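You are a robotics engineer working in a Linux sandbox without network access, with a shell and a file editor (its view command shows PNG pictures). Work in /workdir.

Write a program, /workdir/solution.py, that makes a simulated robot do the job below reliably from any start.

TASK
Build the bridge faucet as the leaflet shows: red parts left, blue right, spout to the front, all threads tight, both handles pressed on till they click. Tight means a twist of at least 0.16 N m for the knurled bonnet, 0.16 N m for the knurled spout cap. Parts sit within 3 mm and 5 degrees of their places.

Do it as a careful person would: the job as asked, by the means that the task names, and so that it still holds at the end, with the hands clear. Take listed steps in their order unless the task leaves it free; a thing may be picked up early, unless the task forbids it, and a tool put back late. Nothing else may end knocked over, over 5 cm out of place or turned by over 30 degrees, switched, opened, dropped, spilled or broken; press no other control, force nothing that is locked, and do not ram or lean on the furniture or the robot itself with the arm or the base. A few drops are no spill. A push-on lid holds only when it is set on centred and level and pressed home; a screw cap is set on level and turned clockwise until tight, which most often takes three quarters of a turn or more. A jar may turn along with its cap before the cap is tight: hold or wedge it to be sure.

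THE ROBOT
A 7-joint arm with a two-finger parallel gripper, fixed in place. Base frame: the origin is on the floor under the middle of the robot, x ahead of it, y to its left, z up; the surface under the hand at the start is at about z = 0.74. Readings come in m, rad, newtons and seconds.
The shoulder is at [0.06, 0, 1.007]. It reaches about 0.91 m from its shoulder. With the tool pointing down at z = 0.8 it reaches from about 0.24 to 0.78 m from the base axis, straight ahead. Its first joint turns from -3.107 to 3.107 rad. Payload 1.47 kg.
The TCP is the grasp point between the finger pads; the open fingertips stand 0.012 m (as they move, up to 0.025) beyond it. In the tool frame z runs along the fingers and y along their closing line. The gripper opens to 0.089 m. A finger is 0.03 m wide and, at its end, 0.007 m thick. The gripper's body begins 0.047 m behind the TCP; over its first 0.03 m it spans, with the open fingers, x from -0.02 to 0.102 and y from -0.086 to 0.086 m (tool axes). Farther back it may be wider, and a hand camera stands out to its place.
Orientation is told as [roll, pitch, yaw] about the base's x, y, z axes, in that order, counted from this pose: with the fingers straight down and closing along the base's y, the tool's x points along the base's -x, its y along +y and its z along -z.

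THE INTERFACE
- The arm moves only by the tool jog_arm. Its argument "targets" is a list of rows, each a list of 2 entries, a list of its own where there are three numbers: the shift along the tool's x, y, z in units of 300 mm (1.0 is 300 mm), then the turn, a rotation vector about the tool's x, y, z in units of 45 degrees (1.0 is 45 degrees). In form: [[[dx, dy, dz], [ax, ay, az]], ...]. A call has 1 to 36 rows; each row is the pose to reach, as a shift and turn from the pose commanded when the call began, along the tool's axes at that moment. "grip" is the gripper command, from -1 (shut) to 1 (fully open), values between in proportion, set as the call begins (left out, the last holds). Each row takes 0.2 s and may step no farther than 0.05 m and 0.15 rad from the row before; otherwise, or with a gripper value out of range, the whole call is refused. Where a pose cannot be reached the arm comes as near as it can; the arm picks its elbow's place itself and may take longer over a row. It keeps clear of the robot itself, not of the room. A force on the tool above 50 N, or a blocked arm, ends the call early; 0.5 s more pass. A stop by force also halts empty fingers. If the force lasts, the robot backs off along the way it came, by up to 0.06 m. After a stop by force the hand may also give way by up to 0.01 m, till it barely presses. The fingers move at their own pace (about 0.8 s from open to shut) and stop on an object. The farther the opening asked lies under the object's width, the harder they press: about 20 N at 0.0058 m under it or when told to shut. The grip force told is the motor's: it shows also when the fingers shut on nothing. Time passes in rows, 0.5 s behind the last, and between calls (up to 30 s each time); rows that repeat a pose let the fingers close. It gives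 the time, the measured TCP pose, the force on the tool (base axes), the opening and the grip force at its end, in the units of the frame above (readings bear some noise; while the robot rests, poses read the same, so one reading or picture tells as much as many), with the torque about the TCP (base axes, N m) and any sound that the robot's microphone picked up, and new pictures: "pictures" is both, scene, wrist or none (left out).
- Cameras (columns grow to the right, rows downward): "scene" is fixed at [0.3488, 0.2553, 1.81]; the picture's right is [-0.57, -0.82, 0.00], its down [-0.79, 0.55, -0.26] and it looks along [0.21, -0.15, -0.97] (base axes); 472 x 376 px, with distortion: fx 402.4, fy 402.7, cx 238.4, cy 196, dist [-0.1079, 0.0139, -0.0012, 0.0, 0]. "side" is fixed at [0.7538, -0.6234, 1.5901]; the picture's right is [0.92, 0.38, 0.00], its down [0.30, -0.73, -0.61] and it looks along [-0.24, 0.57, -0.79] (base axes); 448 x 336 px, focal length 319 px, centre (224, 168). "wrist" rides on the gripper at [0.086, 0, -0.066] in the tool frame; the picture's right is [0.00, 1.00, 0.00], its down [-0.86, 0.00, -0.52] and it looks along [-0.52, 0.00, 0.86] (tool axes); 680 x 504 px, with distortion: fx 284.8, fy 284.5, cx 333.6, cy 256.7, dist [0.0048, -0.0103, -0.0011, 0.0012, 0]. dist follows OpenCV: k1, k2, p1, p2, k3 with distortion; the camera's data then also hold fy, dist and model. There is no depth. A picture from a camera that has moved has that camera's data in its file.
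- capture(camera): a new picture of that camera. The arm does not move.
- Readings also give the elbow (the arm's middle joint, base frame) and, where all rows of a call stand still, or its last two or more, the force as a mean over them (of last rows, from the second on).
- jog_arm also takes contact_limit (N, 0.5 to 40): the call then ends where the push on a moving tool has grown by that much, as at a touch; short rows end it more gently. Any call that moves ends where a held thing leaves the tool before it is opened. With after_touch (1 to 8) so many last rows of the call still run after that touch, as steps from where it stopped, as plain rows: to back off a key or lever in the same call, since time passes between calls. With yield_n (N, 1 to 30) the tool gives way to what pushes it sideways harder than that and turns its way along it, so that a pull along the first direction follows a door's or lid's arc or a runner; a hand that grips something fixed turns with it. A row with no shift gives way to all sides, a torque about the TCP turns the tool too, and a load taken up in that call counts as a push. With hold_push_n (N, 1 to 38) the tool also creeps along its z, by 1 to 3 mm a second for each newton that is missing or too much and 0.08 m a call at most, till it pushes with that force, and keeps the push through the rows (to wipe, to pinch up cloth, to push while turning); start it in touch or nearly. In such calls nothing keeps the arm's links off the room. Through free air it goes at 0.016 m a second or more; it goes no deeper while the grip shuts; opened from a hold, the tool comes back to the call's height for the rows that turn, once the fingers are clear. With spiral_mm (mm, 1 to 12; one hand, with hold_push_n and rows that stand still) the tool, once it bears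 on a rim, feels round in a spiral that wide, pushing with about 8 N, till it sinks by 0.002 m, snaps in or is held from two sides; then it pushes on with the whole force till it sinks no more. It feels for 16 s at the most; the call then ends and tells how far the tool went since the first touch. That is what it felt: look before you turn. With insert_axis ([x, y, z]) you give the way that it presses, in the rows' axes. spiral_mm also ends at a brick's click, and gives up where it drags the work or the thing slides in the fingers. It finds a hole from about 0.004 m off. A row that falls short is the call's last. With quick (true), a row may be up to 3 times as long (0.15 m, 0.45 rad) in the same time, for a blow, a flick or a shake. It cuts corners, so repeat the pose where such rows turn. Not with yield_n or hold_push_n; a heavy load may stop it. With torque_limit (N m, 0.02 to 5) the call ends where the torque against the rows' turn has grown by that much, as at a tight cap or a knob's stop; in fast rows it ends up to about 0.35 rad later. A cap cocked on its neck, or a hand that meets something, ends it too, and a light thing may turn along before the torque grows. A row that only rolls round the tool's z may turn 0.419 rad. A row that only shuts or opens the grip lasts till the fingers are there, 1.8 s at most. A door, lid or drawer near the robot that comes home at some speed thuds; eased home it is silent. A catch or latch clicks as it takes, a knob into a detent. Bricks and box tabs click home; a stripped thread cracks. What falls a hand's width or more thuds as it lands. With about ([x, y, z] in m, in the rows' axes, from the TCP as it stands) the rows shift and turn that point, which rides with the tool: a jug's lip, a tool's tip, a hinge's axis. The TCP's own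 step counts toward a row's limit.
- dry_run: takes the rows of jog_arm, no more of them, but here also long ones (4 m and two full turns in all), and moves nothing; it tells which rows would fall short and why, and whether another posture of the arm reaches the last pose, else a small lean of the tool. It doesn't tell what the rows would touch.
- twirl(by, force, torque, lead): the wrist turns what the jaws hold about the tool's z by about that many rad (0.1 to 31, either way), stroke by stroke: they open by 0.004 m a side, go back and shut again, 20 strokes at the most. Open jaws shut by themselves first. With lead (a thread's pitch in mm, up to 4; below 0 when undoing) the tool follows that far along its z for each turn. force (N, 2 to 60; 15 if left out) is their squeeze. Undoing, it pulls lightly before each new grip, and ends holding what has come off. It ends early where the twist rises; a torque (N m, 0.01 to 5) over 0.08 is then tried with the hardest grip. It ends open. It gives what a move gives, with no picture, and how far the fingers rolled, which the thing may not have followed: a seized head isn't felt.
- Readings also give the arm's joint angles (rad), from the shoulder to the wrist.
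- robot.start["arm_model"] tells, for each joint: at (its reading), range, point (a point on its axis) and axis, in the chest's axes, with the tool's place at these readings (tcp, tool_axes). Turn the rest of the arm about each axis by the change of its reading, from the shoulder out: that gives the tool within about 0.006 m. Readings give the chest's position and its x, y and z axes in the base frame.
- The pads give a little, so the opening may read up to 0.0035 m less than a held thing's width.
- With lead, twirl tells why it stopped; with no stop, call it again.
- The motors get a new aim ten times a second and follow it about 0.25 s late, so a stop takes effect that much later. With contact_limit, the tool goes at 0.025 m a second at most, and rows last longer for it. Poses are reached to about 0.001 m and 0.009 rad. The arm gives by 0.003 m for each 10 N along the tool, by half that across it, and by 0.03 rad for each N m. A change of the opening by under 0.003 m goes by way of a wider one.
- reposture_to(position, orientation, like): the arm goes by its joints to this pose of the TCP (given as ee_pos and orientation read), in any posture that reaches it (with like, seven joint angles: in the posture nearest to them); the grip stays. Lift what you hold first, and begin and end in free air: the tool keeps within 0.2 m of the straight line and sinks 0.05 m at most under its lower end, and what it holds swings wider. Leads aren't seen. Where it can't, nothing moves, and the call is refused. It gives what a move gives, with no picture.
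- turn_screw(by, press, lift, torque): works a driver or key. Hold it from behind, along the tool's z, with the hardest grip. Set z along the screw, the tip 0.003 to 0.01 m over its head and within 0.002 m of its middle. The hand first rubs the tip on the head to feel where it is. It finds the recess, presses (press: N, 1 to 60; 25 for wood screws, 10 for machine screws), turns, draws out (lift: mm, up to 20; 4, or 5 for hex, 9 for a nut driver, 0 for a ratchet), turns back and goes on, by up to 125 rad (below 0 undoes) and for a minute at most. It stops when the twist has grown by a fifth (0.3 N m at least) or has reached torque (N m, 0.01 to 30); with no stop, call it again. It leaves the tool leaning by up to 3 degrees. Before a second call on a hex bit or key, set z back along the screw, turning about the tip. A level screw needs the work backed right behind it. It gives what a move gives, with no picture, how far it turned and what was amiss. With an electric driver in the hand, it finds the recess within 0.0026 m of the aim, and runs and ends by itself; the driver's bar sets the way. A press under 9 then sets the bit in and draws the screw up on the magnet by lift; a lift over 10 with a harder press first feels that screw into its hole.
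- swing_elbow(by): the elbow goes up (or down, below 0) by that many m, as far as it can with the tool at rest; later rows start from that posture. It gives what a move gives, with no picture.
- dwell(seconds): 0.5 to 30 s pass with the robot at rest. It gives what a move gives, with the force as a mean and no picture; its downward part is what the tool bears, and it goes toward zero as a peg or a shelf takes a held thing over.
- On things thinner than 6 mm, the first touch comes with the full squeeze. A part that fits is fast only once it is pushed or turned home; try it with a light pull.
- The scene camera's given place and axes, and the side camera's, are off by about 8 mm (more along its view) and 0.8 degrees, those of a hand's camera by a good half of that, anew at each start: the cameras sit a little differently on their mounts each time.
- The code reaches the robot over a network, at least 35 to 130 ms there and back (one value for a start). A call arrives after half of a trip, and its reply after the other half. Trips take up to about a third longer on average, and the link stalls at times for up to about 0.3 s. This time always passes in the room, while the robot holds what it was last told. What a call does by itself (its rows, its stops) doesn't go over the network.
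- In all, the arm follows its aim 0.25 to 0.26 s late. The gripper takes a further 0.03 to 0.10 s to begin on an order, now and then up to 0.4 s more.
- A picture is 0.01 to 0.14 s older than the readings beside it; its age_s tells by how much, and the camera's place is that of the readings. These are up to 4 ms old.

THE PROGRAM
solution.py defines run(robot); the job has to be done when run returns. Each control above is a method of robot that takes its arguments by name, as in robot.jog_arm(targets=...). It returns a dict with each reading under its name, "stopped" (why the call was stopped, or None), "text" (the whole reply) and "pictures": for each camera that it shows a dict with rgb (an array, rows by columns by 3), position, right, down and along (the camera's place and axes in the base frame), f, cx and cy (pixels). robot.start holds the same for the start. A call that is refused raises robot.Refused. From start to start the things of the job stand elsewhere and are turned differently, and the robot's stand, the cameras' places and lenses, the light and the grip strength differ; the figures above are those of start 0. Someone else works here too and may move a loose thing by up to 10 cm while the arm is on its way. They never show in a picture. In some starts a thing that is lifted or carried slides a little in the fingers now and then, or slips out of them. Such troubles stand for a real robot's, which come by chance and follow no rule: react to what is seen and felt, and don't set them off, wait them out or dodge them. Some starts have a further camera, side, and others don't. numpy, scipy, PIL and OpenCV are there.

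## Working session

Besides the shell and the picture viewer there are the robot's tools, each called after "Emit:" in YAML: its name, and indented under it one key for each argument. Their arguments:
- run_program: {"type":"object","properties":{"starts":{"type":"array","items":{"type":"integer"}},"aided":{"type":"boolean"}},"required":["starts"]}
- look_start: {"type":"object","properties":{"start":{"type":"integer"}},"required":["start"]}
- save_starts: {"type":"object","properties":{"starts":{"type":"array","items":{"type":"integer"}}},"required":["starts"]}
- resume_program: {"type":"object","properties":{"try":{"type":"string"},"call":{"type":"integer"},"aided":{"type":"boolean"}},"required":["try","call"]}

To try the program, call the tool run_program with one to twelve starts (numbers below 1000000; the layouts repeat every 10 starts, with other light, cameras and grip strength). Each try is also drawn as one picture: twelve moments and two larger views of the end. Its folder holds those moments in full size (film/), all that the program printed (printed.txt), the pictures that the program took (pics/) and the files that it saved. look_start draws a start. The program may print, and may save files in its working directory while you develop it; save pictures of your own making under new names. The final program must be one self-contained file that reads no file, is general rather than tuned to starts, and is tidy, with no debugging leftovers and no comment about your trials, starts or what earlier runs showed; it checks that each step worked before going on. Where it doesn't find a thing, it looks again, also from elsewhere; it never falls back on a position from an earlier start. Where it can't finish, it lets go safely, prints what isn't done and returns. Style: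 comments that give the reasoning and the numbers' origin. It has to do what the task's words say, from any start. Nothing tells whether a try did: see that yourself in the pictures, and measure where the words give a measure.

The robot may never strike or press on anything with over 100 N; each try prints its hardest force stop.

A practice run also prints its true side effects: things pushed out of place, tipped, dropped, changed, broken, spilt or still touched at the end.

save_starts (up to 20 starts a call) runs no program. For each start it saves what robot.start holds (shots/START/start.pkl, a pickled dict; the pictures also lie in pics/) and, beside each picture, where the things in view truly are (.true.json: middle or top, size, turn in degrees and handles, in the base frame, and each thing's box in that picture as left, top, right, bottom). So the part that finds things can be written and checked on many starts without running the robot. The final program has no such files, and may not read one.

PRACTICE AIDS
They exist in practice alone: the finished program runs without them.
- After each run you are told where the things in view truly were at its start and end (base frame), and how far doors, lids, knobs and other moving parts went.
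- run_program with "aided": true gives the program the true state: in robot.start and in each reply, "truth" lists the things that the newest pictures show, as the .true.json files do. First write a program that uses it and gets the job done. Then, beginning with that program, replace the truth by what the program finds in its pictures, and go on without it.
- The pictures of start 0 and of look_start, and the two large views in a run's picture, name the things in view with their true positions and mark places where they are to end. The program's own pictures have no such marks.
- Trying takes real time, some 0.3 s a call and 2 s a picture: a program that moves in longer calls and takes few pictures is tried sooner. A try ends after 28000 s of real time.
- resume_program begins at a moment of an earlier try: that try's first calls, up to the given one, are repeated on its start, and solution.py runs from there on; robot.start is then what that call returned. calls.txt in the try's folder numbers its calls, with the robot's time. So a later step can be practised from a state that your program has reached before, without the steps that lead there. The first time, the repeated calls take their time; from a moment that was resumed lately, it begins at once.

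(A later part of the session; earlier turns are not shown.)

Emit:
run_program:
  starts: [0]
  aided: true

```text
start 0: the program ran to its end; ended at 11 s after 9 calls; force stops 0; side effects: none; picture: runs/002_start0/film.png
truly, at the start (base frame, m): faucet body on its granite slab middle [0.67, 0.083, 0.829], turned 126.0 degrees; red cartridge middle [0.728, -0.282, 0.791], turned -109.0 degrees; blue cartridge middle [0.722, 0.308, 0.791], turned -99.0 degrees; porcelain collar middle [0.524, 0.306, 0.761], turned -34.0 degrees; swan neck spout middle [0.536, -0.272, 0.815], turned -19.0 degrees; knurled bonnet middle [0.478, 0.11, 0.757], turned 77.0 degrees; hot handle middle [0.667, 0.366, 0.769], turned 70.0 degrees; knurled bonnet middle [0.493, -0.116, 0.757], turned -78.0 degrees; cold handle middle [0.636, -0.386, 0.769], turned -114.0 degrees; knurled spout cap middle [0.423, 0.422, 0.752], turned 73.0 degrees; spout board middle [0.604, -0.303, 0.764], turned -109.0 degrees
truly, at the end (base frame, m): faucet body on its granite slab middle [0.67, 0.083, 0.829], turned 126.0 degrees; red cartridge middle [0.728, -0.282, 0.791], turned -109.0 degrees; blue cartridge middle [0.722, 0.308, 0.791], turned -99.0 degrees; porcelain collar middle [0.524, 0.306, 0.761], turned -34.0 degrees; swan neck spout middle [0.536, -0.272, 0.815], turned -19.0 degrees; knurled bonnet middle [0.478, 0.11, 0.757], turned 77.0 degrees; hot handle middle [0.667, 0.366, 0.769], turned 70.0 degrees; knurled bonnet middle [0.493, -0.116, 0.757], turned -78.0 degrees; cold handle middle [0.636, -0.386, 0.769], turned -114.0 degrees; knurled spout cap middle [0.423, 0.422, 0.752], turned 73.0 degrees; leaflet middle [0.922, 0.064, 0.873], turned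 -92.0 degrees; spout board middle [0.604, -0.303, 0.764], turned -109.0 degrees
] | wrist_torque: [-0.01, 0.04, 0.02] | width: 0.0889 | gripper_force: 0.0 | joint angles: [-2.08, -0.84, 1.901, 1.805, 2.419, 0.435, 1.414] | elbow: [0.214, 0.1764, 1.1902] | joints allow a turn about the tool's z of: [2.793, -5.411] | chest position: [0.0001, -0.0001, 1.0069] | chest axes: [[1.0, 0.0, 0.0], [0.0, 1.0, 0.0], [0.0, 0.0, 1.0]]
dict_keys(['stopped', 'text', 'taken', 'truth', 'pictures']) taken
{'stopped': None, 'text': 'would fall short: row 1 (row 1: the arm is stretched; short by 0.097 m and 0.0 rad; no clear posture reaches the last pose from here)', 'would fall short': 'row 1 (row 1: the arm is stretched; short by 0.097 m and 0.0 rad; no clear posture reaches the last pose from here)', 'truth': [{'name': 'faucet body on its granite slab', 'centre': [0.67, 0.083, 0.829], 'size': [0.27, 0.116, 0.178], 'yaw': 126.0, 'tilt': 0, 'foot_top_z': [0.74, 0.918]}, {'name': 'red cartridge', 'centre': [0.728, -0.282, 0.791], 'size': [0.017, 0.017, 0.074], 'yaw': -109.0, 'tilt': 0, 'foot_top_z': [0.754, 0.828]}, {'name': 'blue cartridge', 'centre': [0.722, 0.308, 0.791], 'size': [0.017, 0.017, 0.074], 'yaw': -99.0, 'tilt': 0, 'foot_top_z': [0.754, 0.828]}, {'name': 'porcelain collar', 'centre': [0.524, 0.306, 0.761], 'size': [0.036, 0.034, 0.014], 'yaw': -34.0, 'tilt': 0, 'foot_top_z': [0.754, 0.768]}, {'name': 'swan neck spout', 'centre': [0.536, -0.272, 0.815], 'size': [0.032, 0.162, 0.126], 'yaw': -19.0, 'tilt': 2, 'foot_top_z': [0.749, 0.882]}, {'name': 'knurled bonnet', 'centre': [0.478, 0.11, 0.757], 'size': [0.04, 0.038, 0.034], 'yaw': 77.0, 'tilt': 0, 'foot_top_z': [0.74, 0.774]}, {'name': 'hot handle', 'centre': [0.667, 0.366, 0.769], 'size': [0.062, 0.062, 0.03], 'yaw': 70.0,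 'tilt': 0, 'foot_top_z': [0.754, 0.784]}, {'name': 'knurled bonnet', 'centre': [0.493, -0.116, 0.757], 'size': [0.04, 0.038, 0.034], 'yaw': -78.0, 'tilt': 0, 'foot_top_z': [0.74, 0.774]}, {'name': 'cold handle', 'centre': [0.636, -0.386, 0.769], 'size': [0.062, 0.062, 0.03], 'yaw': -114.0, 'tilt': 0, 'foot_top_z': [0.754, 0.784]}, {'name': 'knurled spout cap', 'centre': [0.423, 0.422, 0.752], 'size': [0.03, 0.03, 0.036], 'yaw': 73.0, 'tilt': 114, 'foot_top_z': [0.727, 0.777]}, {'name': 'leaflet', 'centre': [0.922, 0.064, 0.873], 'size': [0.42, 0.193, 0.265], 'yaw': -92.0, 'tilt': 0, 'foot_top_z': [0.74, 1.005]}, {'name': 'spout board', 'centre': [0.604, -0.303, 0.764], 'size': [0.24, 0.32, 0.048], 'yaw': -109.0, 'tilt': 0, 'foot_top_z': [0.74, 0.788]}], 'pictures': {}}
```

```bash
cd /workdir && ls -R runs/002_start0 | head -60; cut -c1-700 runs/002_start0/printed.txt; cat runs/002_start0/calls.txt | cut -c1-200
```

```text
runs/002_start0:
calls.txt
film
film.png
pics
printed.txt
solution.py

runs/002_start0/film:
00_0s.png
01_0s.png
02_5s.png
03_5s.png
04_5s.png
05_5s.png
06_11s.png
07_11s.png
08_11s.png
09_11s.png
10_11s.png
11_11s.png

runs/002_start0/pics:
000_scene.json
000_scene.png
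000_side.json
000_side.png
000_wrist.json
000_wrist.png
002_wrist.json
002_wrist.png
003_scene.json
003_scene.png
003_wrist.json
003_wrist.png
004_wrist.json
004_wrist.png
005_wrist.json
005_wrist.png
006_wrist.json
006_wrist.png
007_wrist.json
007_wrist.png
009_side.json
009_side.png
/workdir/runs/002_start0 ['.link', 'solution.py', 'printed.txt', 'pics'] 3.13.15 (main, Aug  5 2026, 12:25:43) [GCC 15.3.0] ['Refused', '__class__', '__delattr__', '__dict__', '__dir__', '__doc__', '__eq__', '__firstlineno__', '__format__', '__ge__', '__getattr__', '__getattribute__', '__getstate__', '__gt__', '__hash__', '__init__', '__init_subclass__', '__le__', '__lt__', '__module__', '__ne__', '__new__', '__reduce__', '__reduce_ex__', '__repr__', '__setattr__', '__sizeof__', '__static_attributes__', '__str__', '__subclasshook__', '__weakref__', '_answer', '_n', 'start']
dict_keys(['stopped', 'text', 'time_s', 'ee_pos', 'orientation', 'wrist_force', 'wrist_torque', 'width', 'gripper_force', 'joint angles', 'elbow', 'chest position', 'chest axes', 'truth', 'pictures', 'arm_model'])
-> [ 0.45 -0.15  1.1 ] time_s: 1.5 | ee_pos: [0.4517, -0.1523, 1.1] | orientation: [0.004, -0.398, -0.202] | wrist_force: [-0.3, 0.9, 0.9] | wrist_torque: [-0.03, -0.02, 0.0] | width: 0.0889 | gripper_force: 0.0 | joint angles: [-1.52, -0.791, 0.754, 2.211, 0.785, 1.278, 2.363] | elbow: [0.0858, 0.1812, 1.2403] | joints allow a turn about the tool's z of: [0.873, -6.283] | chest position: [0.0001, -0.0001, 1.0069] | chest axes: [[1.0, 0.0, 0.0], [0.0, 1.0, 0.0], [0.0, 0.0, 1.0]]
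-> [ 0.7  -0.12  1.02] time_s: 3.6 | ee_pos: [0.6994, -0.1198, 1.0202] | orientation: [0.007, -0.594, -0.003] | wrist_force: [0.3, -1.5, 0.2] | wrist_torque: [0.01, -0.01, 0.02] | width: 0.0889 | gripper_force: 0.1 | joint angles: [-2.29, -0.569, 1.854, 1.78, 1.04, 0.791, 2.295] | elbow: [0.2085, 0.0975, 1.2451] | joints allow a turn about the tool's z of: [0.873, -5.76] | chest position: [0.0002, -0.0002, 1.0069] | chest axes: [[1.0, 0.0, -0.0001], [0.0, 1.0, 0.0001], [0.0001, -0.0001, 1.0]]
dict_keys(['stopped', 'text', 'time_s', 'ee_pos', 'orientation', 'wrist_force', 'wrist_torque', 'width', 'gripper_force', 'joint angles', 'elbow', "joints allow a turn about the tool's z of", 'chest position', 'chest axes', 'truth', 'pictures']) [{'name': 'faucet body on its granite slab', 'centre': [0.67, 0.083, 0.829], 'size': [0.27, 0.116, 0.178], 'yaw': 126.0, 'tilt': 0, 'foot_top_z': [0.74, 0.918]}, {'name': 'red cartridge', 'centre': [0.728, -0.282, 0.791], 'size': [0.017, 0.017, 0.074], 'yaw': -109.0, 'tilt': 0, 'foot_top_z': [0.754, 0.828]}, {'name': 'blue cartridge', 'centre': [0.722, 0.308, 0.791], 'size': [0.017, 0.017, 0.074], 'yaw': -99.0, 'tilt': 0, 'foot_top_z': [0.754, 0.828]
-> [ 0.77 -0.12  1.  ] time_s: 4.6 | ee_pos: [0.7696, -0.1205, 0.9987] | orientation: [0.002, -0.796, -0.002] | wrist_force: [-1.0, 0.4, 0.5] | wrist_torque: [0.03, 0.04, 0.06] | width: 0.0889 | gripper_force: 0.1 | joint angles: [-2.496, -0.7, 2.084, 1.644, 1.382, 0.607, 2.089] | elbow: [0.2526, 0.0874, 1.2154] | joints allow a turn about the tool's z of: [0.873, -5.411] | chest position: [0.0, -0.0002, 1.0069] | chest axes: [[1.0, 0.0, 0.0001], [0.0, 1.0, 0.0001], [-0.0001, -0.0001, 1.0]]
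-> [0.77 0.   1.  ] time_s: 6.0 | ee_pos: [0.7692, 0.0016, 0.9966] | orientation: [0.0, -0.799, -0.002] | wrist_force: [-0.3, 1.1, -0.4] | wrist_torque: [-0.05, -0.02, -0.02] | width: 0.0889 | gripper_force: 0.0 | joint angles: [-2.224, -0.712, 2.039, 1.71, 1.304, 0.478, 2.311] | elbow: [0.2227, 0.1401, 1.2142] | joints allow a turn about the tool's z of: [0.698, -6.109] | chest position: [0.0001, 0.0, 1.0069] | chest axes: [[1.0, 0.0001, 0.0], [-0.0001, 1.0, -0.0001], [0.0, 0.0001, 1.0]]
-> [0.77 0.12 1.  ] time_s: 7.4 | ee_pos: [0.769, 0.1213, 0.9986] | orientation: [0.0, -0.799, -0.003] | wrist_force: [-0.4, 1.7, 0.2] | wrist_torque: [-0.02, -0.04, -0.05] | width: 0.0889 | gripper_force: 0.1 | joint angles: [-2.021, -0.819, 1.974, 1.663, 1.182, 0.459, 2.63] | elbow: [0.2058, 0.182, 1.1935] | joints allow a turn about the tool's z of: [0.349, -6.283] | chest position: [0.0001, 0.0, 1.0069] | chest axes: [[1.0, 0.0001, 0.0], [-0.0001, 1.0, 0.0], [0.0, 0.0, 1.0]]
-> [0.77 0.12 1.  ] time_s: 9.1 | ee_pos: [0.7695, 0.1201, 0.9984] | orientation: [0.002, -1.201, -0.002] | wrist_force: [0.4, -0.8, 0.2] | wrist_torque: [0.01, -0.02, -0.01] | width: 0.0889 | gripper_force: 0.0 | joint angles: [-1.965, -0.913, 1.976, 1.656, 2.436, 0.195, 1.525] | elbow: [0.2003, 0.2064, 1.169] | joints allow a turn about the tool's z of: [2.443, -5.585] | chest position: [0.0001, -0.0001, 1.0069] | chest axes: [[1.0, 0.0, 0.0], [0.0, 1.0, 0.0], [0.0, 0.0, 1.0]]
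-> [0.77 0.   1.  ] time_s: 11.1 | ee_pos: [0.7666, 0.0024, 1.0022] | orientation: [0.0, -1.201, 0.0] | wrist_force: [-0.2, -0.2, -0.1] | wrist_torque: [-0.01, 0.04, 0.02] | width: 0.0889 | gripper_force: 0.0 | joint angles: [-2.08, -0.84, 1.901, 1.805, 2.419, 0.435, 1.414] | elbow: [0.214, 0.1764, 1.1902] | joints allow a turn about the tool's z of: [2.793, -5.411] | chest position: [0.0001, -0.0001, 1.0069] | chest axes: [[1.0, 0.0, 0.0], [0.0, 1.0, 0.0], [0.0, 0.0, 1.0]]
dict_keys(['stopped', 'text', 'taken', 'truth', 'pictures']) taken
{'stopped': None, 'text': 'would fall short: row 1 (row 1: the arm is stretched; short by 0.097 m and 0.0 rad; no clear posture reaches the last pose from here)', 'would fall short': 'row 1 (row 1: the arm is stretched; short by 0.097 m and 0.0 rad; no clear posture reaches the last pose from here)', 'truth': [{'name': 'faucet body on its granite slab', 'centre': [0.67, 0.083, 0.829], 'size': [0.27, 0.116, 0.178], 'yaw': 126.0, 'tilt': 0, 'foot_top_z': [0.74, 0.918]}, {'name': 'red cartridge', 'centre': [0.728, -0.282, 0.791], 'size': [0.017, 0.017, 0.074], 'yaw': -109.0, 'tilt': 0, 'foot_top_z': [0.754, 0.828]}, {'name': 'blue cartridge', 'centre': [0.722, 0.308, 0.791], 'size': [0.017, 0.0
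1 1.5 s jog_arm
2 3.6 s jog_arm
3 4.6 s jog_arm
4 6.0 s jog_arm
5 7.4 s jog_arm
6 9.1 s jog_arm
7 11.1 s jog_arm
8 11.2 s capture
9 11.3 s dry_run
```

View /workdir/runs/002_start0/film.png

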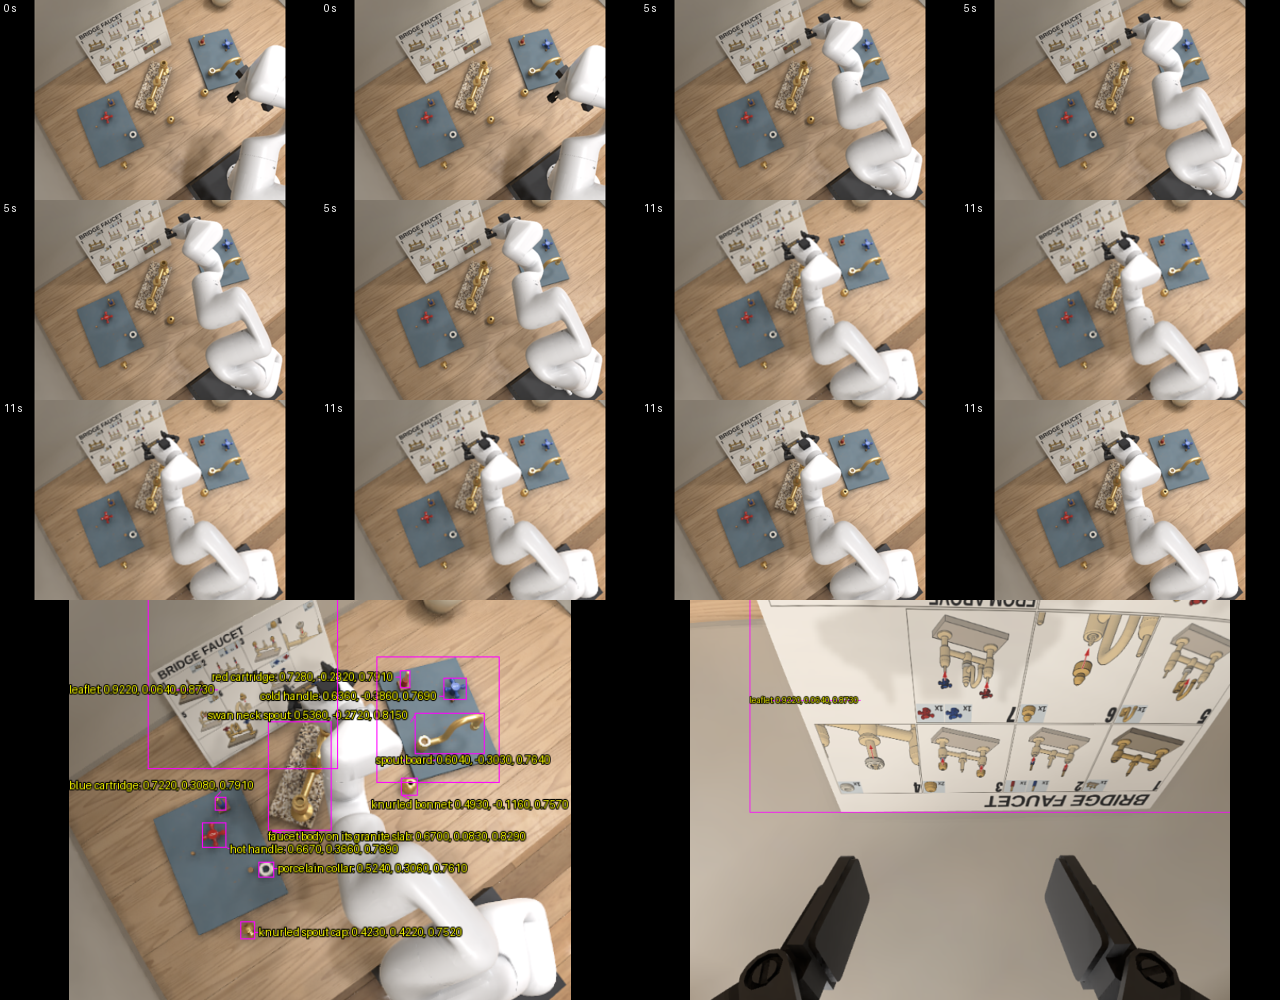

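```bash
cd /workdir && python3 -c "
import cv2,numpy as np
ims=[cv2.resize(cv2.imread(f'runs/002_start0/pics/00{i}_wrist.png')[::-1,::-1][a:],None,fx=2.4,fy=2.4,interpolation=cv2.INTER_CUBIC) for i,a in ((4,150),(6,250))]
cv2.imwrite('tmp/a.png',np.vstack(ims))
"
```

```text
(no output)
```

View /workdir/tmp/a.png

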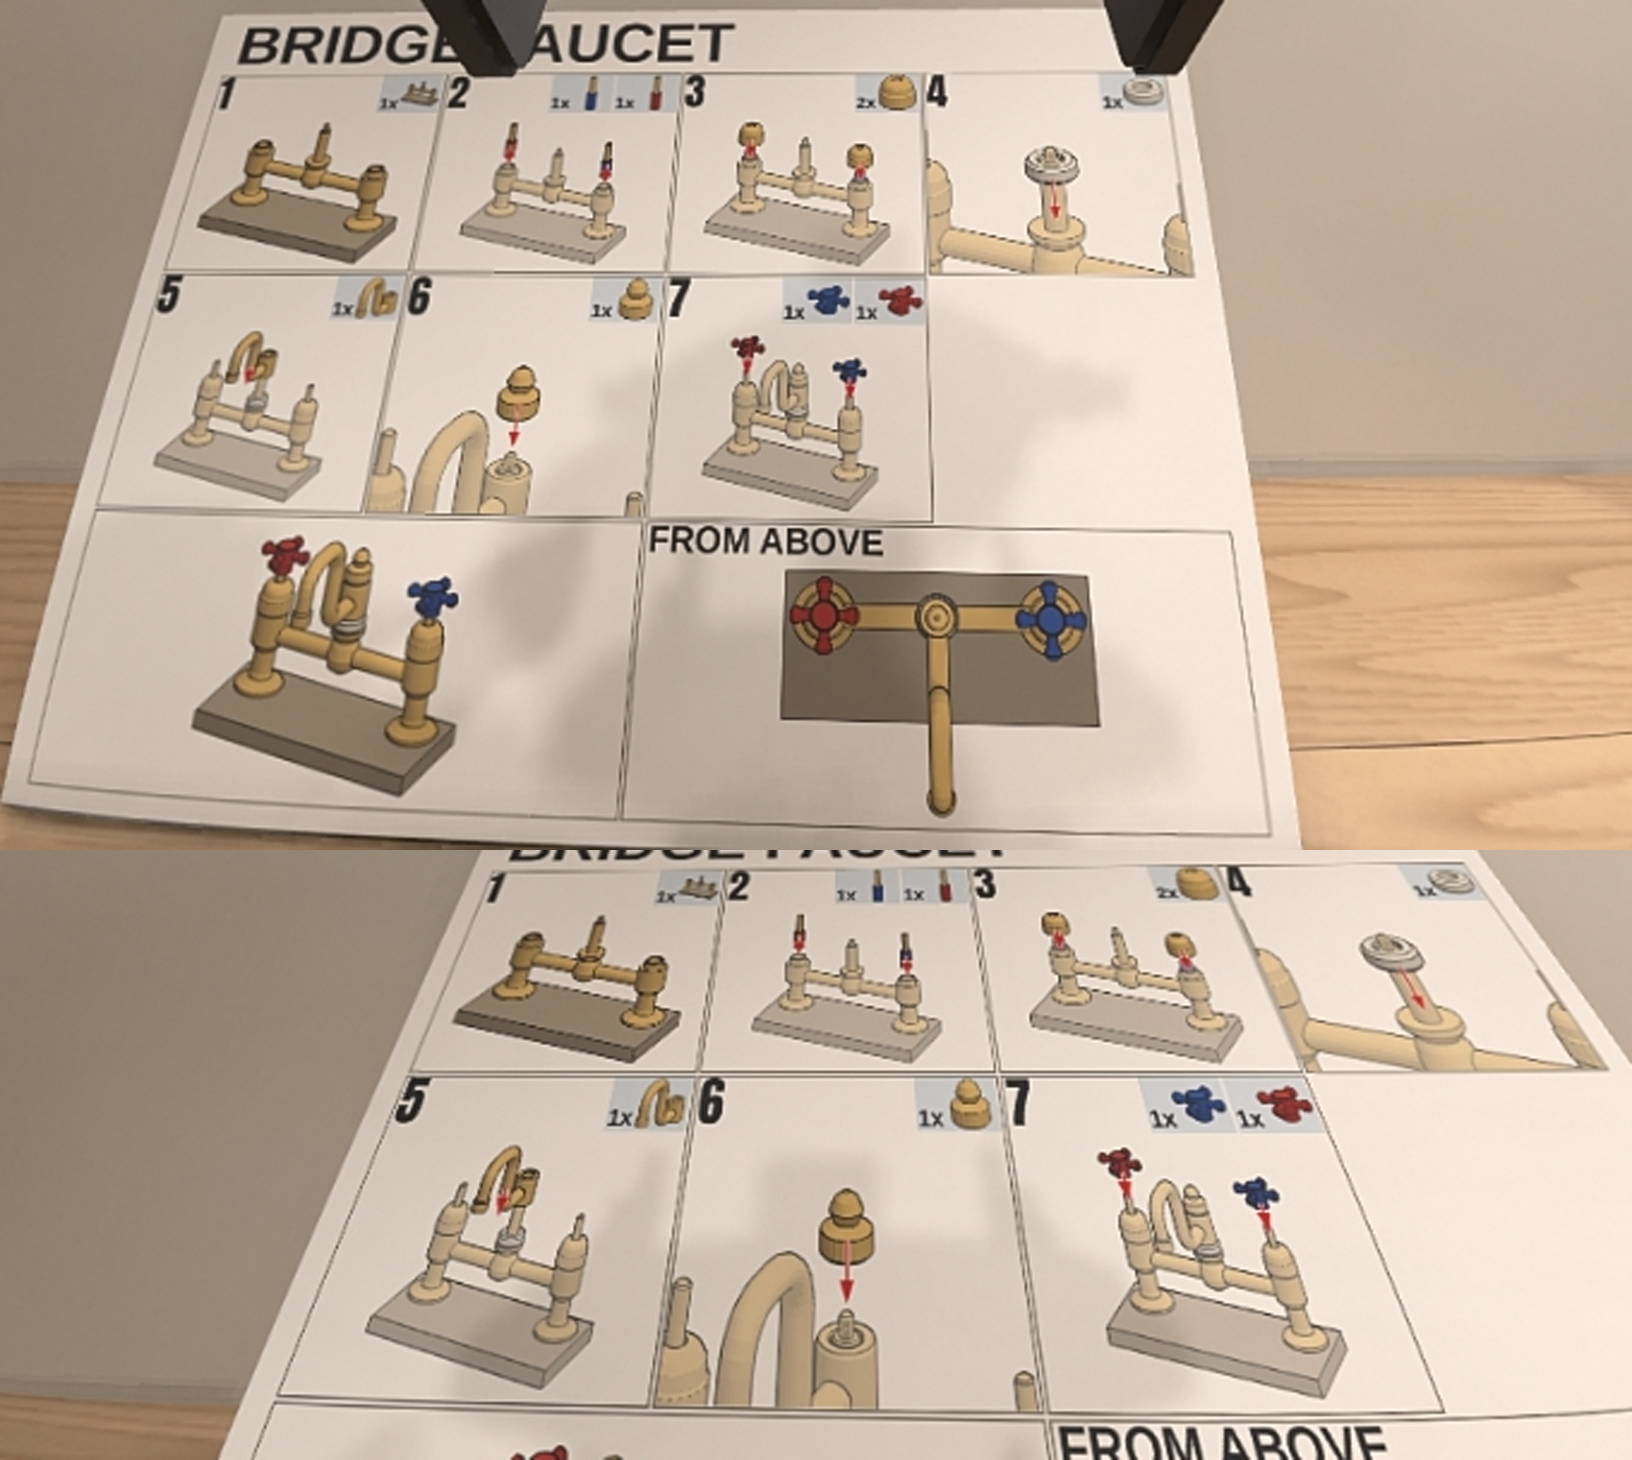

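```bash
cd /workdir && mkdir -p dev
cat > dev/base.py <<'EOF'
import numpy as np, pickle, os, sys, time
from scipy.spatial.transform import Rotation as Rot
R0=np.diag([-1.,1,-1])
def Rrpy(r,p,y): return Rot.from_euler('xyz',[r,p,y]).as_matrix()@R0
def rpy(R): return Rot.from_matrix(R@R0).as_euler('xyz')
def rot(v): return Rot.from_rotvec(v).as_matrix()
def unit(v): v=np.asarray(v,float); return v/np.linalg.norm(v)
SH=np.array([0.06,0,1.007])
def toolR(p,lean=0,roll=0,az=None):
    "camera outboard at roll 0; lean outward"
    if az is None: az=np.arctan2(p[1],p[0]-0.06)
    return rot([0,0,az])@rot([0,-lean,0])@np.diag([1.,-1,-1])@rot([0,0,roll])
class Kin:
    def __init__(s,start):
        m=start['arm_model']; c=np.array(start['chest position'])
        s.q0=np.array(m['at']); s.pt=np.array(m['point'])+c; s.ax=np.array(m['axis']); s.lim=np.array(m['range'])
        s.p0=np.array(m['tcp'])+c; s.R0=np.array(m['tool_axes']).T
    def fk(s,q):
        R=np.eye(3);t=np.zeros(3);P=[];A=[]
        Rs=Rot.from_rotvec(s.ax*(q-s.q0)[:,None]).as_matrix()
        for i in range(7):
            P.append(R@s.pt[i]+t);A.append(R@s.ax[i])
            t=t+R@(s.pt[i]-Rs[i]@s.pt[i]);R=R@Rs[i]
        return R@s.p0+t,R@s.R0,np.array(P),np.array(A)
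    def ik(s,p,R,q=None):
        if q is None:
            az=np.arctan2(p[1],p[0]-0.06); q=np.array([az,0,0,1.8,0,1.3,0.])
            _,Rq,_,_=s.fk(q); x=Rq.T@R[:,0]; q[6]=np.arctan2(x[1],x[0])
        W=np.array([1,1,.3,1,1,1,1.])
        for it in range(100):
            pq,Rq,P,A=s.fk(q)
            e=np.r_[p-pq,0.3*Rot.from_matrix(R@Rq.T).as_rotvec()]
            if np.linalg.norm(e)<1e-4: return q
            J=np.vstack([np.cross(A,pq-P).T,0.3*A.T])*W
            dq=W*(J.T@np.linalg.solve(J@J.T+1e-4*np.eye(6),e))
            q=np.clip(q+dq*min(1,0.3/np.abs(dq).max()),s.lim[:,0]+.03,s.lim[:,1]-.03)
        return None
class A:
    def __init__(s,robot):
        s.r=robot; s.last=robot.start; s.sync(); s.kin=Kin(robot.start); s.shots=[]
        w=robot.start['pictures'].get('wrist') or robot.capture(camera='wrist')['pictures']['wrist']
        s.cR=s.R.T@np.array([w['right'],w['down'],w['along']]).T; s.cp=s.R.T@(w['position']-s.p)
    def meas(s): return np.array(s.last['ee_pos']),Rrpy(*s.last['orientation'])
    def sync(s): s.p,s.R=s.meas()
    def log(s,tag=''):
        p,R=s.meas(); l=s.last
        print(tag,l['time_s'],p,'err',((p-s.p)*1e3).round(1),(Rot.from_matrix(R@s.R.T).as_rotvec()*1e3).round(0),'F',l['wrist_force'],l['wrist_torque'],'w',l['width'],l['gripper_force'],'q',np.round(l['joint angles'],2),l['stopped'],{k:v for k,v in l.items() if k not in ('stopped','text','time_s','ee_pos','orientation','wrist_force','wrist_torque','width','gripper_force','joint angles','elbow','chest position','chest axes','truth','pictures','arm_model',"joints allow a turn about the tool's z of")})
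    def move(s,p=None,R=None,step=0.04,hold=0,**kw):
        p=s.p if p is None else np.array(p,float); R=s.R if R is None else R
        rv=Rot.from_matrix(s.R.T@R).as_rotvec(); d=s.R.T@(p-s.p)
        n=int(max(1,np.ceil(np.linalg.norm(d)/step),np.ceil(np.linalg.norm(rv)/0.14)))
        rows=[[list(d*k/n/0.3),list(rv*k/n/(np.pi/4))] for k in range(1,n+1)]
        s.last=s.r.jog_arm(targets=rows+[rows[-1]]*hold,**kw)
        s.p,s.R=p,R
        s.log('move')
        if s.last['stopped']: s.sync()
        return s.last
    def repost(s,p,R):
        q=s.kin.ik(np.array(p),R); print('ik',q)
        s.last=s.r.reposture_to(position=list(p),orientation=list(rpy(R)),like=list(q)); s.p,s.R=np.array(p),R; s.log('repost')
    def snap(s,tag=''):
        s.move()
        r=s.r.capture(camera='wrist'); w=r['pictures']['wrist']; w['tag']=tag; w['tool']=s.meas(); w['truth']=r.get('truth'); w['q']=s.last['joint angles']; w['width']=s.last['width']
        s.shots.append(w); pickle.dump(s.shots,open('shots.pkl','wb'))
    def look(s,target,dist,R,px=(0,-0.15)):
        d=R@s.cR@unit([px[0],px[1],1]); p=np.array(target)-d*dist-R@s.cp
        return p,R
EOF
cat > solution.py <<'EOF'
import sys; sys.path.insert(0,'/workdir/dev')
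from base import *
def run(robot):
    a=A(robot)
    p=np.array([0.45,0,1.1]); a.repost(p,toolR(p))
    a.move(); a.move()
    for p,lean,roll in [((0.5,0,1.08),0.5,0),((0.5,-0.3,1.05),0.5,0),((0.5,-0.25,1.0),0.1,1.5),((0.55,0,1.0),0.1,1.5),((0.55,0.05,1.0),0,2.8),((0.55,0.1,1.0),0.1,-1.5),((0.5,0.3,1.05),0.5,0),((0.6,0.3,0.95),0.2,0)]:
        a.move(p,toolR(p,lean,0)) if roll==-1.5 else None
        a.move(p,toolR(p,lean,roll)); a.snap('cal')
EOF
```

```text
(no output)
```

Emit:
run_program:
  starts: [0]
  aided: true

```text
start 0: the program ran to its end; ended at 39 s after 28 calls; force stops 0; side effects: none; picture: runs/003_start0/film.png
truly, at the start (base frame, m): faucet body on its granite slab middle [0.67, 0.083, 0.829], turned 126.0 degrees; red cartridge middle [0.728, -0.282, 0.791], turned -109.0 degrees; blue cartridge middle [0.722, 0.308, 0.791], turned -99.0 degrees; porcelain collar middle [0.524, 0.306, 0.761], turned -34.0 degrees; swan neck spout middle [0.536, -0.272, 0.815], turned -19.0 degrees; knurled bonnet middle [0.478, 0.11, 0.757], turned 77.0 degrees; hot handle middle [0.667, 0.366, 0.769], turned 70.0 degrees; knurled bonnet middle [0.493, -0.116, 0.757], turned -78.0 degrees; cold handle middle [0.636, -0.386, 0.769], turned -114.0 degrees; knurled spout cap middle [0.423, 0.422, 0.752], turned 73.0 degrees; spout board middle [0.604, -0.303, 0.764], turned -109.0 degrees
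truly, at the end (base frame, m): faucet body on its granite slab middle [0.67, 0.083, 0.829], turned 126.0 degrees; red cartridge middle [0.728, -0.282, 0.791], turned -109.0 degrees; blue cartridge middle [0.722, 0.308, 0.791], turned -99.0 degrees; porcelain collar middle [0.524, 0.306, 0.761], turned -34.0 degrees; swan neck spout middle [0.536, -0.272, 0.815], turned -19.0 degrees; knurled bonnet middle [0.478, 0.11, 0.757], turned 77.0 degrees; hot handle middle [0.667, 0.366, 0.769], turned 70.0 degrees; knurled bonnet middle [0.493, -0.116, 0.757], turned -78.0 degrees; cold handle middle [0.636, -0.386, 0.769], turned -114.0 degrees; knurled spout cap middle [0.423, 0.422, 0.752], turned 73.0 degrees; collar board middle [0.623, 0.386, 0.753], turned -99.0 degrees; leaflet middle [0.922, 0.064, 0.873], turned -92.0 degrees
] None {'mean force': [-0.08, -0.1, 0.08]}
move 14.8 [ 0.4998 -0.2506  0.9996] err [-0.2 -0.6 -0.4] [-1.  2. -3.] F [0.2, 0.0, 0.2] [0.02, -0.03, 0.0] w 0.0889 0.2 q [-0.37  0.03 -0.15  1.94  0.    1.08  1.5 ] None {}
move 15.7 [ 0.5001 -0.2509  0.9999] err [ 0.1 -0.9 -0.1] [-1.  2. -1.] F [0.3, 0.0, -0.3] [0.02, -0.01, 0.03] w 0.0889 0.0 q [-0.37  0.03 -0.15  1.94  0.    1.08  1.5 ] None {'mean force': [0.05, 0.02, 0.07]}
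move 18.6 [ 0.5517 -0.0015  0.9981] err [ 1.7 -1.5 -1.9] [2. 2. 1.] F [0.8, 0.4, -0.4] [-0.03, 0.0, 0.02] w 0.0889 0.1 q [-0.1  -0.02  0.1   2.    0.    1.07  1.49] None {}
move 20.2 [ 5.508e-01 -7.000e-04  9.980e-01] err [ 0.8 -0.7 -2. ] [2. 2. 1.] F [-0.2, -0.1, -0.7] [0.0, -0.03, 0.0] w 0.0889 0.1 q [-0.1  -0.02  0.1   2.    0.    1.07  1.49] None {'mean force': [0.05, -0.03, -0.3]}
move 22.7 [0.55   0.05   0.9998] err [ 0.   0.  -0.2] [ 3. -1. -1.] F [-0.8, 0.1, 0.5] [0.0, -0.02, 0.0] w 0.0889 0.0 q [-0.04  0.06  0.14  1.88 -0.01  1.2   2.81] None {}
move 23.6 [0.5502 0.0501 0.9998] err [ 0.2  0.1 -0.2] [ 2. -1.  2.] F [0.1, -0.3, 0.0] [0.01, -0.02, -0.01] w 0.0889 0.0 q [-0.04  0.06  0.14  1.88 -0.    1.2   2.8 ] None {'mean force': [0.11, -0.09, -0.27]}
move 28.5 [0.5486 0.1006 1.0011] err [-1.4  0.6  1.1] [1. 0. 5.] F [-0.9, -0.3, 0.8] [0.06, 0.01, 0.03] w 0.0889 0.1 q [-0.    0.    0.21  1.96  0.    1.07 -0.  ] None {}
move 31.3 [0.5507 0.0993 1.    ] err [ 0.7 -0.7  0. ] [2. 2. 7.] F [0.2, 0.6, 0.1] [-0.02, 0.03, 0.01] w 0.0889 0.1 q [-0.    0.01  0.2   1.96  0.    1.08 -1.51] None {}
move 32.2 [0.5505 0.0995 1.0001] err [ 0.5 -0.5  0.1] [1. 2. 4.] F [0.0, 0.2, 0.4] [0.0, 0.03, 0.0] w 0.0889 0.1 q [-0.    0.01  0.2   1.96  0.    1.08 -1.51] None {'mean force': [0.08, 0.01, -0.44]}
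move 35.0 [0.4986 0.3011 1.0523] err [-1.4  1.1  2.3] [ 5. -0.  1.] F [-0.1, 0.0, -0.2] [-0.01, 0.01, 0.0] w 0.0889 0.0 q [ 0.1  -0.19  0.47  2.17  0.16  0.64 -0.11] None {}
move 35.8 [0.4987 0.3009 1.0521] err [-1.3  0.9  2.1] [ 5. -0.  1.] F [-0.1, -0.1, 0.8] [-0.01, 0.01, 0.04] w 0.0889 0.0 q [ 0.1  -0.19  0.47  2.17  0.16  0.64 -0.11] None {'mean force': [0.01, 0.07, 0.11]}
move 37.5 [0.5971 0.3025 0.9506] err [-2.9  2.5  0.6] [-1.  5. -0.] F [1.0, 1.0, -0.7] [-0.01, -0.02, 0.03] w 0.0889 0.0 q [ 0.13  0.4   0.45  1.67 -0.22  0.92  0.14] None {}
move 38.4 [0.597  0.3025 0.9505] err [-3.   2.5  0.5] [ 1.  3. -2.] F [0.0, 0.6, -0.3] [0.0, 0.01, 0.01] w 0.0889 0.0 q [ 0.13  0.39  0.45  1.67 -0.22  0.92  0.14] None {'mean force': [-0.19, 0.22, -0.06]}
```

```bash
cd /workdir && cat > dev/mont.py <<'EOF'
import cv2,numpy as np,pickle,sys
def mont(ims,cols,out,scale=1,rgb=True):
    ims=[cv2.resize(i,None,fx=scale,fy=scale,interpolation=cv2.INTER_CUBIC if scale>1 else cv2.INTER_AREA) if scale!=1 else i for i in ims]
    h=max(i.shape[0] for i in ims);w=max(i.shape[1] for i in ims)
    ims=[cv2.copyMakeBorder(np.ascontiguousarray(i),0,h-i.shape[0],0,w-i.shape[1],0) for i in ims]
    while len(ims)%cols: ims.append(ims[0]*0)
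    m=np.vstack([np.hstack(ims[r:r+cols]) for r in range(0,len(ims),cols)])
    cv2.imwrite(out,m[...,::-1] if rgb and m.ndim==3 else m)
if __name__=='__main__':
    S=pickle.load(open(sys.argv[1],'rb'))
    idx=eval(sys.argv[4]) if len(sys.argv)>4 else range(len(S))
    mont([S[i]['rgb'] for i in idx],int(sys.argv[2]),'/workdir/tmp/a.png',float(sys.argv[3]))
EOF
python3 dev/mont.py runs/003_start0/shots.pkl 3 0.9
cat > dev/cal0.py <<'EOF'
import sys; sys.path.insert(0,'/workdir/dev')
from base import *
import cv2
from scipy.optimize import least_squares
def matches(S):
    sift=cv2.SIFT_create(3000,contrastThreshold=0.01)
    F=[]
    for s in S:
        g=cv2.cvtColor(s['rgb'],cv2.COLOR_RGB2GRAY)
        k,d=sift.detectAndCompute(g,None); F.append((np.array([x.pt for x in k])-0.25,d))
    M=[]
    for i in range(len(S)):
        for j in range(i):
            m=[(a.queryIdx,a.trainIdx) for a,b in cv2.BFMatcher().knnMatch(F[i][1],F[j][1],k=2) if a.distance<0.7*b.distance]
            for a,b in m:
                if np.linalg.norm(F[i][0][a]-F[j][0][b])>5: M.append((i,j,*F[i][0][a],*F[j][0][b]))
    return np.array(M)
def calib(S,M,n=6,verbose=True):
    s=S[0];K=np.array([[s['f'],0,s['cx']],[0,s['fy'],s['cy']],[0,0,1]])
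    und=lambda u:cv2.undistortPoints(u[:,None].copy(),K,s['dist'])[:,0]
    U1,U2=und(M[:,2:4]),und(M[:,4:6]); I,J=M[:,0].astype(int),M[:,1].astype(int)
    Rs=np.array([np.array([s['right'],s['down'],s['along']]).T for s in S]);Ps=np.array([s['position'] for s in S])
    def res(x,sel,full=False):
        x=np.r_[x,np.zeros(11-len(x))]
        R=Rs@rot(x[3:6]);P=Ps+Rs@x[:3]
        def ray(U,I):
            U=(U+x[7:9])*(1+x[6]+x[9]*(U**2).sum(1,keepdims=True))*[1,1+x[10]]
            d=np.einsum('nij,nj->ni',R[I],np.c_[U,np.ones(len(U))]);return d/np.linalg.norm(d,axis=1,keepdims=True)
        a,b=ray(U1[sel],I[sel]),ray(U2[sel],J[sel]);t=P[J[sel]]-P[I[sel]]
        nn=np.cross(a,b);l=np.linalg.norm(nn,axis=1)
        da=(np.cross(t,b)*nn).sum(1)/l**2;db=(np.cross(t,a)*nn).sum(1)/l**2
        r=(t*nn).sum(1)/l/np.hypot(da,db)*s['f']
        return (r,P[I[sel]]+a*da[:,None]) if full else r
    x=np.zeros(n); al=np.ones(len(M),bool)
    for th in (12,2,0.8):
        r,X=res(x,al,True);sel=(abs(r)<th)&(X[:,2]>0.68)&(X[:,2]<1.05)
        o=least_squares(res,x,args=(sel,),loss='cauchy',f_scale=th/4,x_scale=0.01);x=o.x
    r,X=res(x,sel,True)
    sd=np.sqrt(np.diag(np.linalg.inv(o.jac.T@o.jac)))*r.std()
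    if verbose:
        print(n,sel.sum(),'rms',r.std().round(3),(x*1e3).round(2),(sd*1e3).round(2))
        t=abs(X[:,2]-0.74)<0.006;print(' table',t.sum(),np.median(X[t,2]),np.linalg.lstsq(np.c_[X[t,:2]-[.6,0],np.ones(t.sum())],X[t,2],rcond=None)[0])
    return x
if __name__=='__main__':
    S=pickle.load(open(sys.argv[1],'rb'));M=matches(S);print(len(M))
    for n in (6,7,9,11): calib(S,M,n)
    for s in S[:8]:
        p,R=s['tool'];print((R.T@(s['position']-p)).round(4),(R.T@s['along']).round(4),(R.T@s['right']).round(4),s['age_s'])
EOF
python3 dev/cal0.py runs/003_start0/shots.pkl
```

```text
3234
6 2369 rms 0.188 [-0.14 -1.27  1.86  1.78 -0.01  2.33] [0.05 0.09 0.12 0.17 0.11 0.07]
 table 557 0.7398138880206482 [-0.00106295 -0.00083095  0.73991774]
7 2368 rms 0.187 [-0.14 -1.28  1.85  1.77 -0.01  2.33 -0.05] [0.05 0.11 0.14 0.19 0.11 0.07 0.49]
 table 557 0.739800903320496 [-0.00106815 -0.00082688  0.73990643]
9 2369 rms 0.188 [-0.33 -1.5   1.86  1.84 -0.12  2.36 -0.2   0.67  0.62] [0.09 0.21 0.17 0.23 0.12 0.08 0.51 0.26 0.55]
 table 557 0.7397360062034262 [-0.00093082 -0.00074797  0.7398765 ]
11 2370 rms 0.187 [-0.27 -1.84  2.23  2.29 -0.15  2.32  0.54  0.55  1.79 -0.39 -0.61] [0.09 0.22 0.21 0.27 0.12 0.08 0.56 0.26 0.64 0.2  0.18]
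 table 559 0.7395492328390585 [-3.38049530e-04 -6.93640154e-04  7.39720408e-01]
[ 0.0873 -0.0009 -0.0659] [-0.5168  0.0014  0.8562] [-9.0e-04  1.0e+00 -2.2e-03] 0.026
[ 0.0867 -0.0011 -0.0658] [-0.5179  0.002   0.8554] [ 0.      1.     -0.0025] 0.015
[ 0.0855 -0.0008 -0.0659] [-5.161e-01 -2.000e-04  8.565e-01] [-1.e-04  1.e+00  1.e-04] 0.041
[ 0.0859 -0.0011 -0.066 ] [-0.5159  0.0009  0.8567] [-0.0011  0.9999 -0.0017] 0.023
[ 0.0852  0.0003 -0.0662] [-5.166e-01 -4.000e-04  8.562e-01] [-1.9e-03  1.0e+00 -7.0e-04] 0.03
[ 0.0869  0.0009 -0.0662] [-0.5166 -0.0011  0.8562] [-1.e-03  1.e+00  7.e-04] 0.042
[ 0.0872 -0.0001 -0.0657] [-5.184e-01  6.000e-04  8.553e-01] [-5.e-04  1.e+00 -9.e-04] 0.027
[ 0.0877 -0.0003 -0.0656] [-5.180e-01  6.000e-04  8.554e-01] [-5.e-04  1.e+00 -1.e-03] 0.031
```

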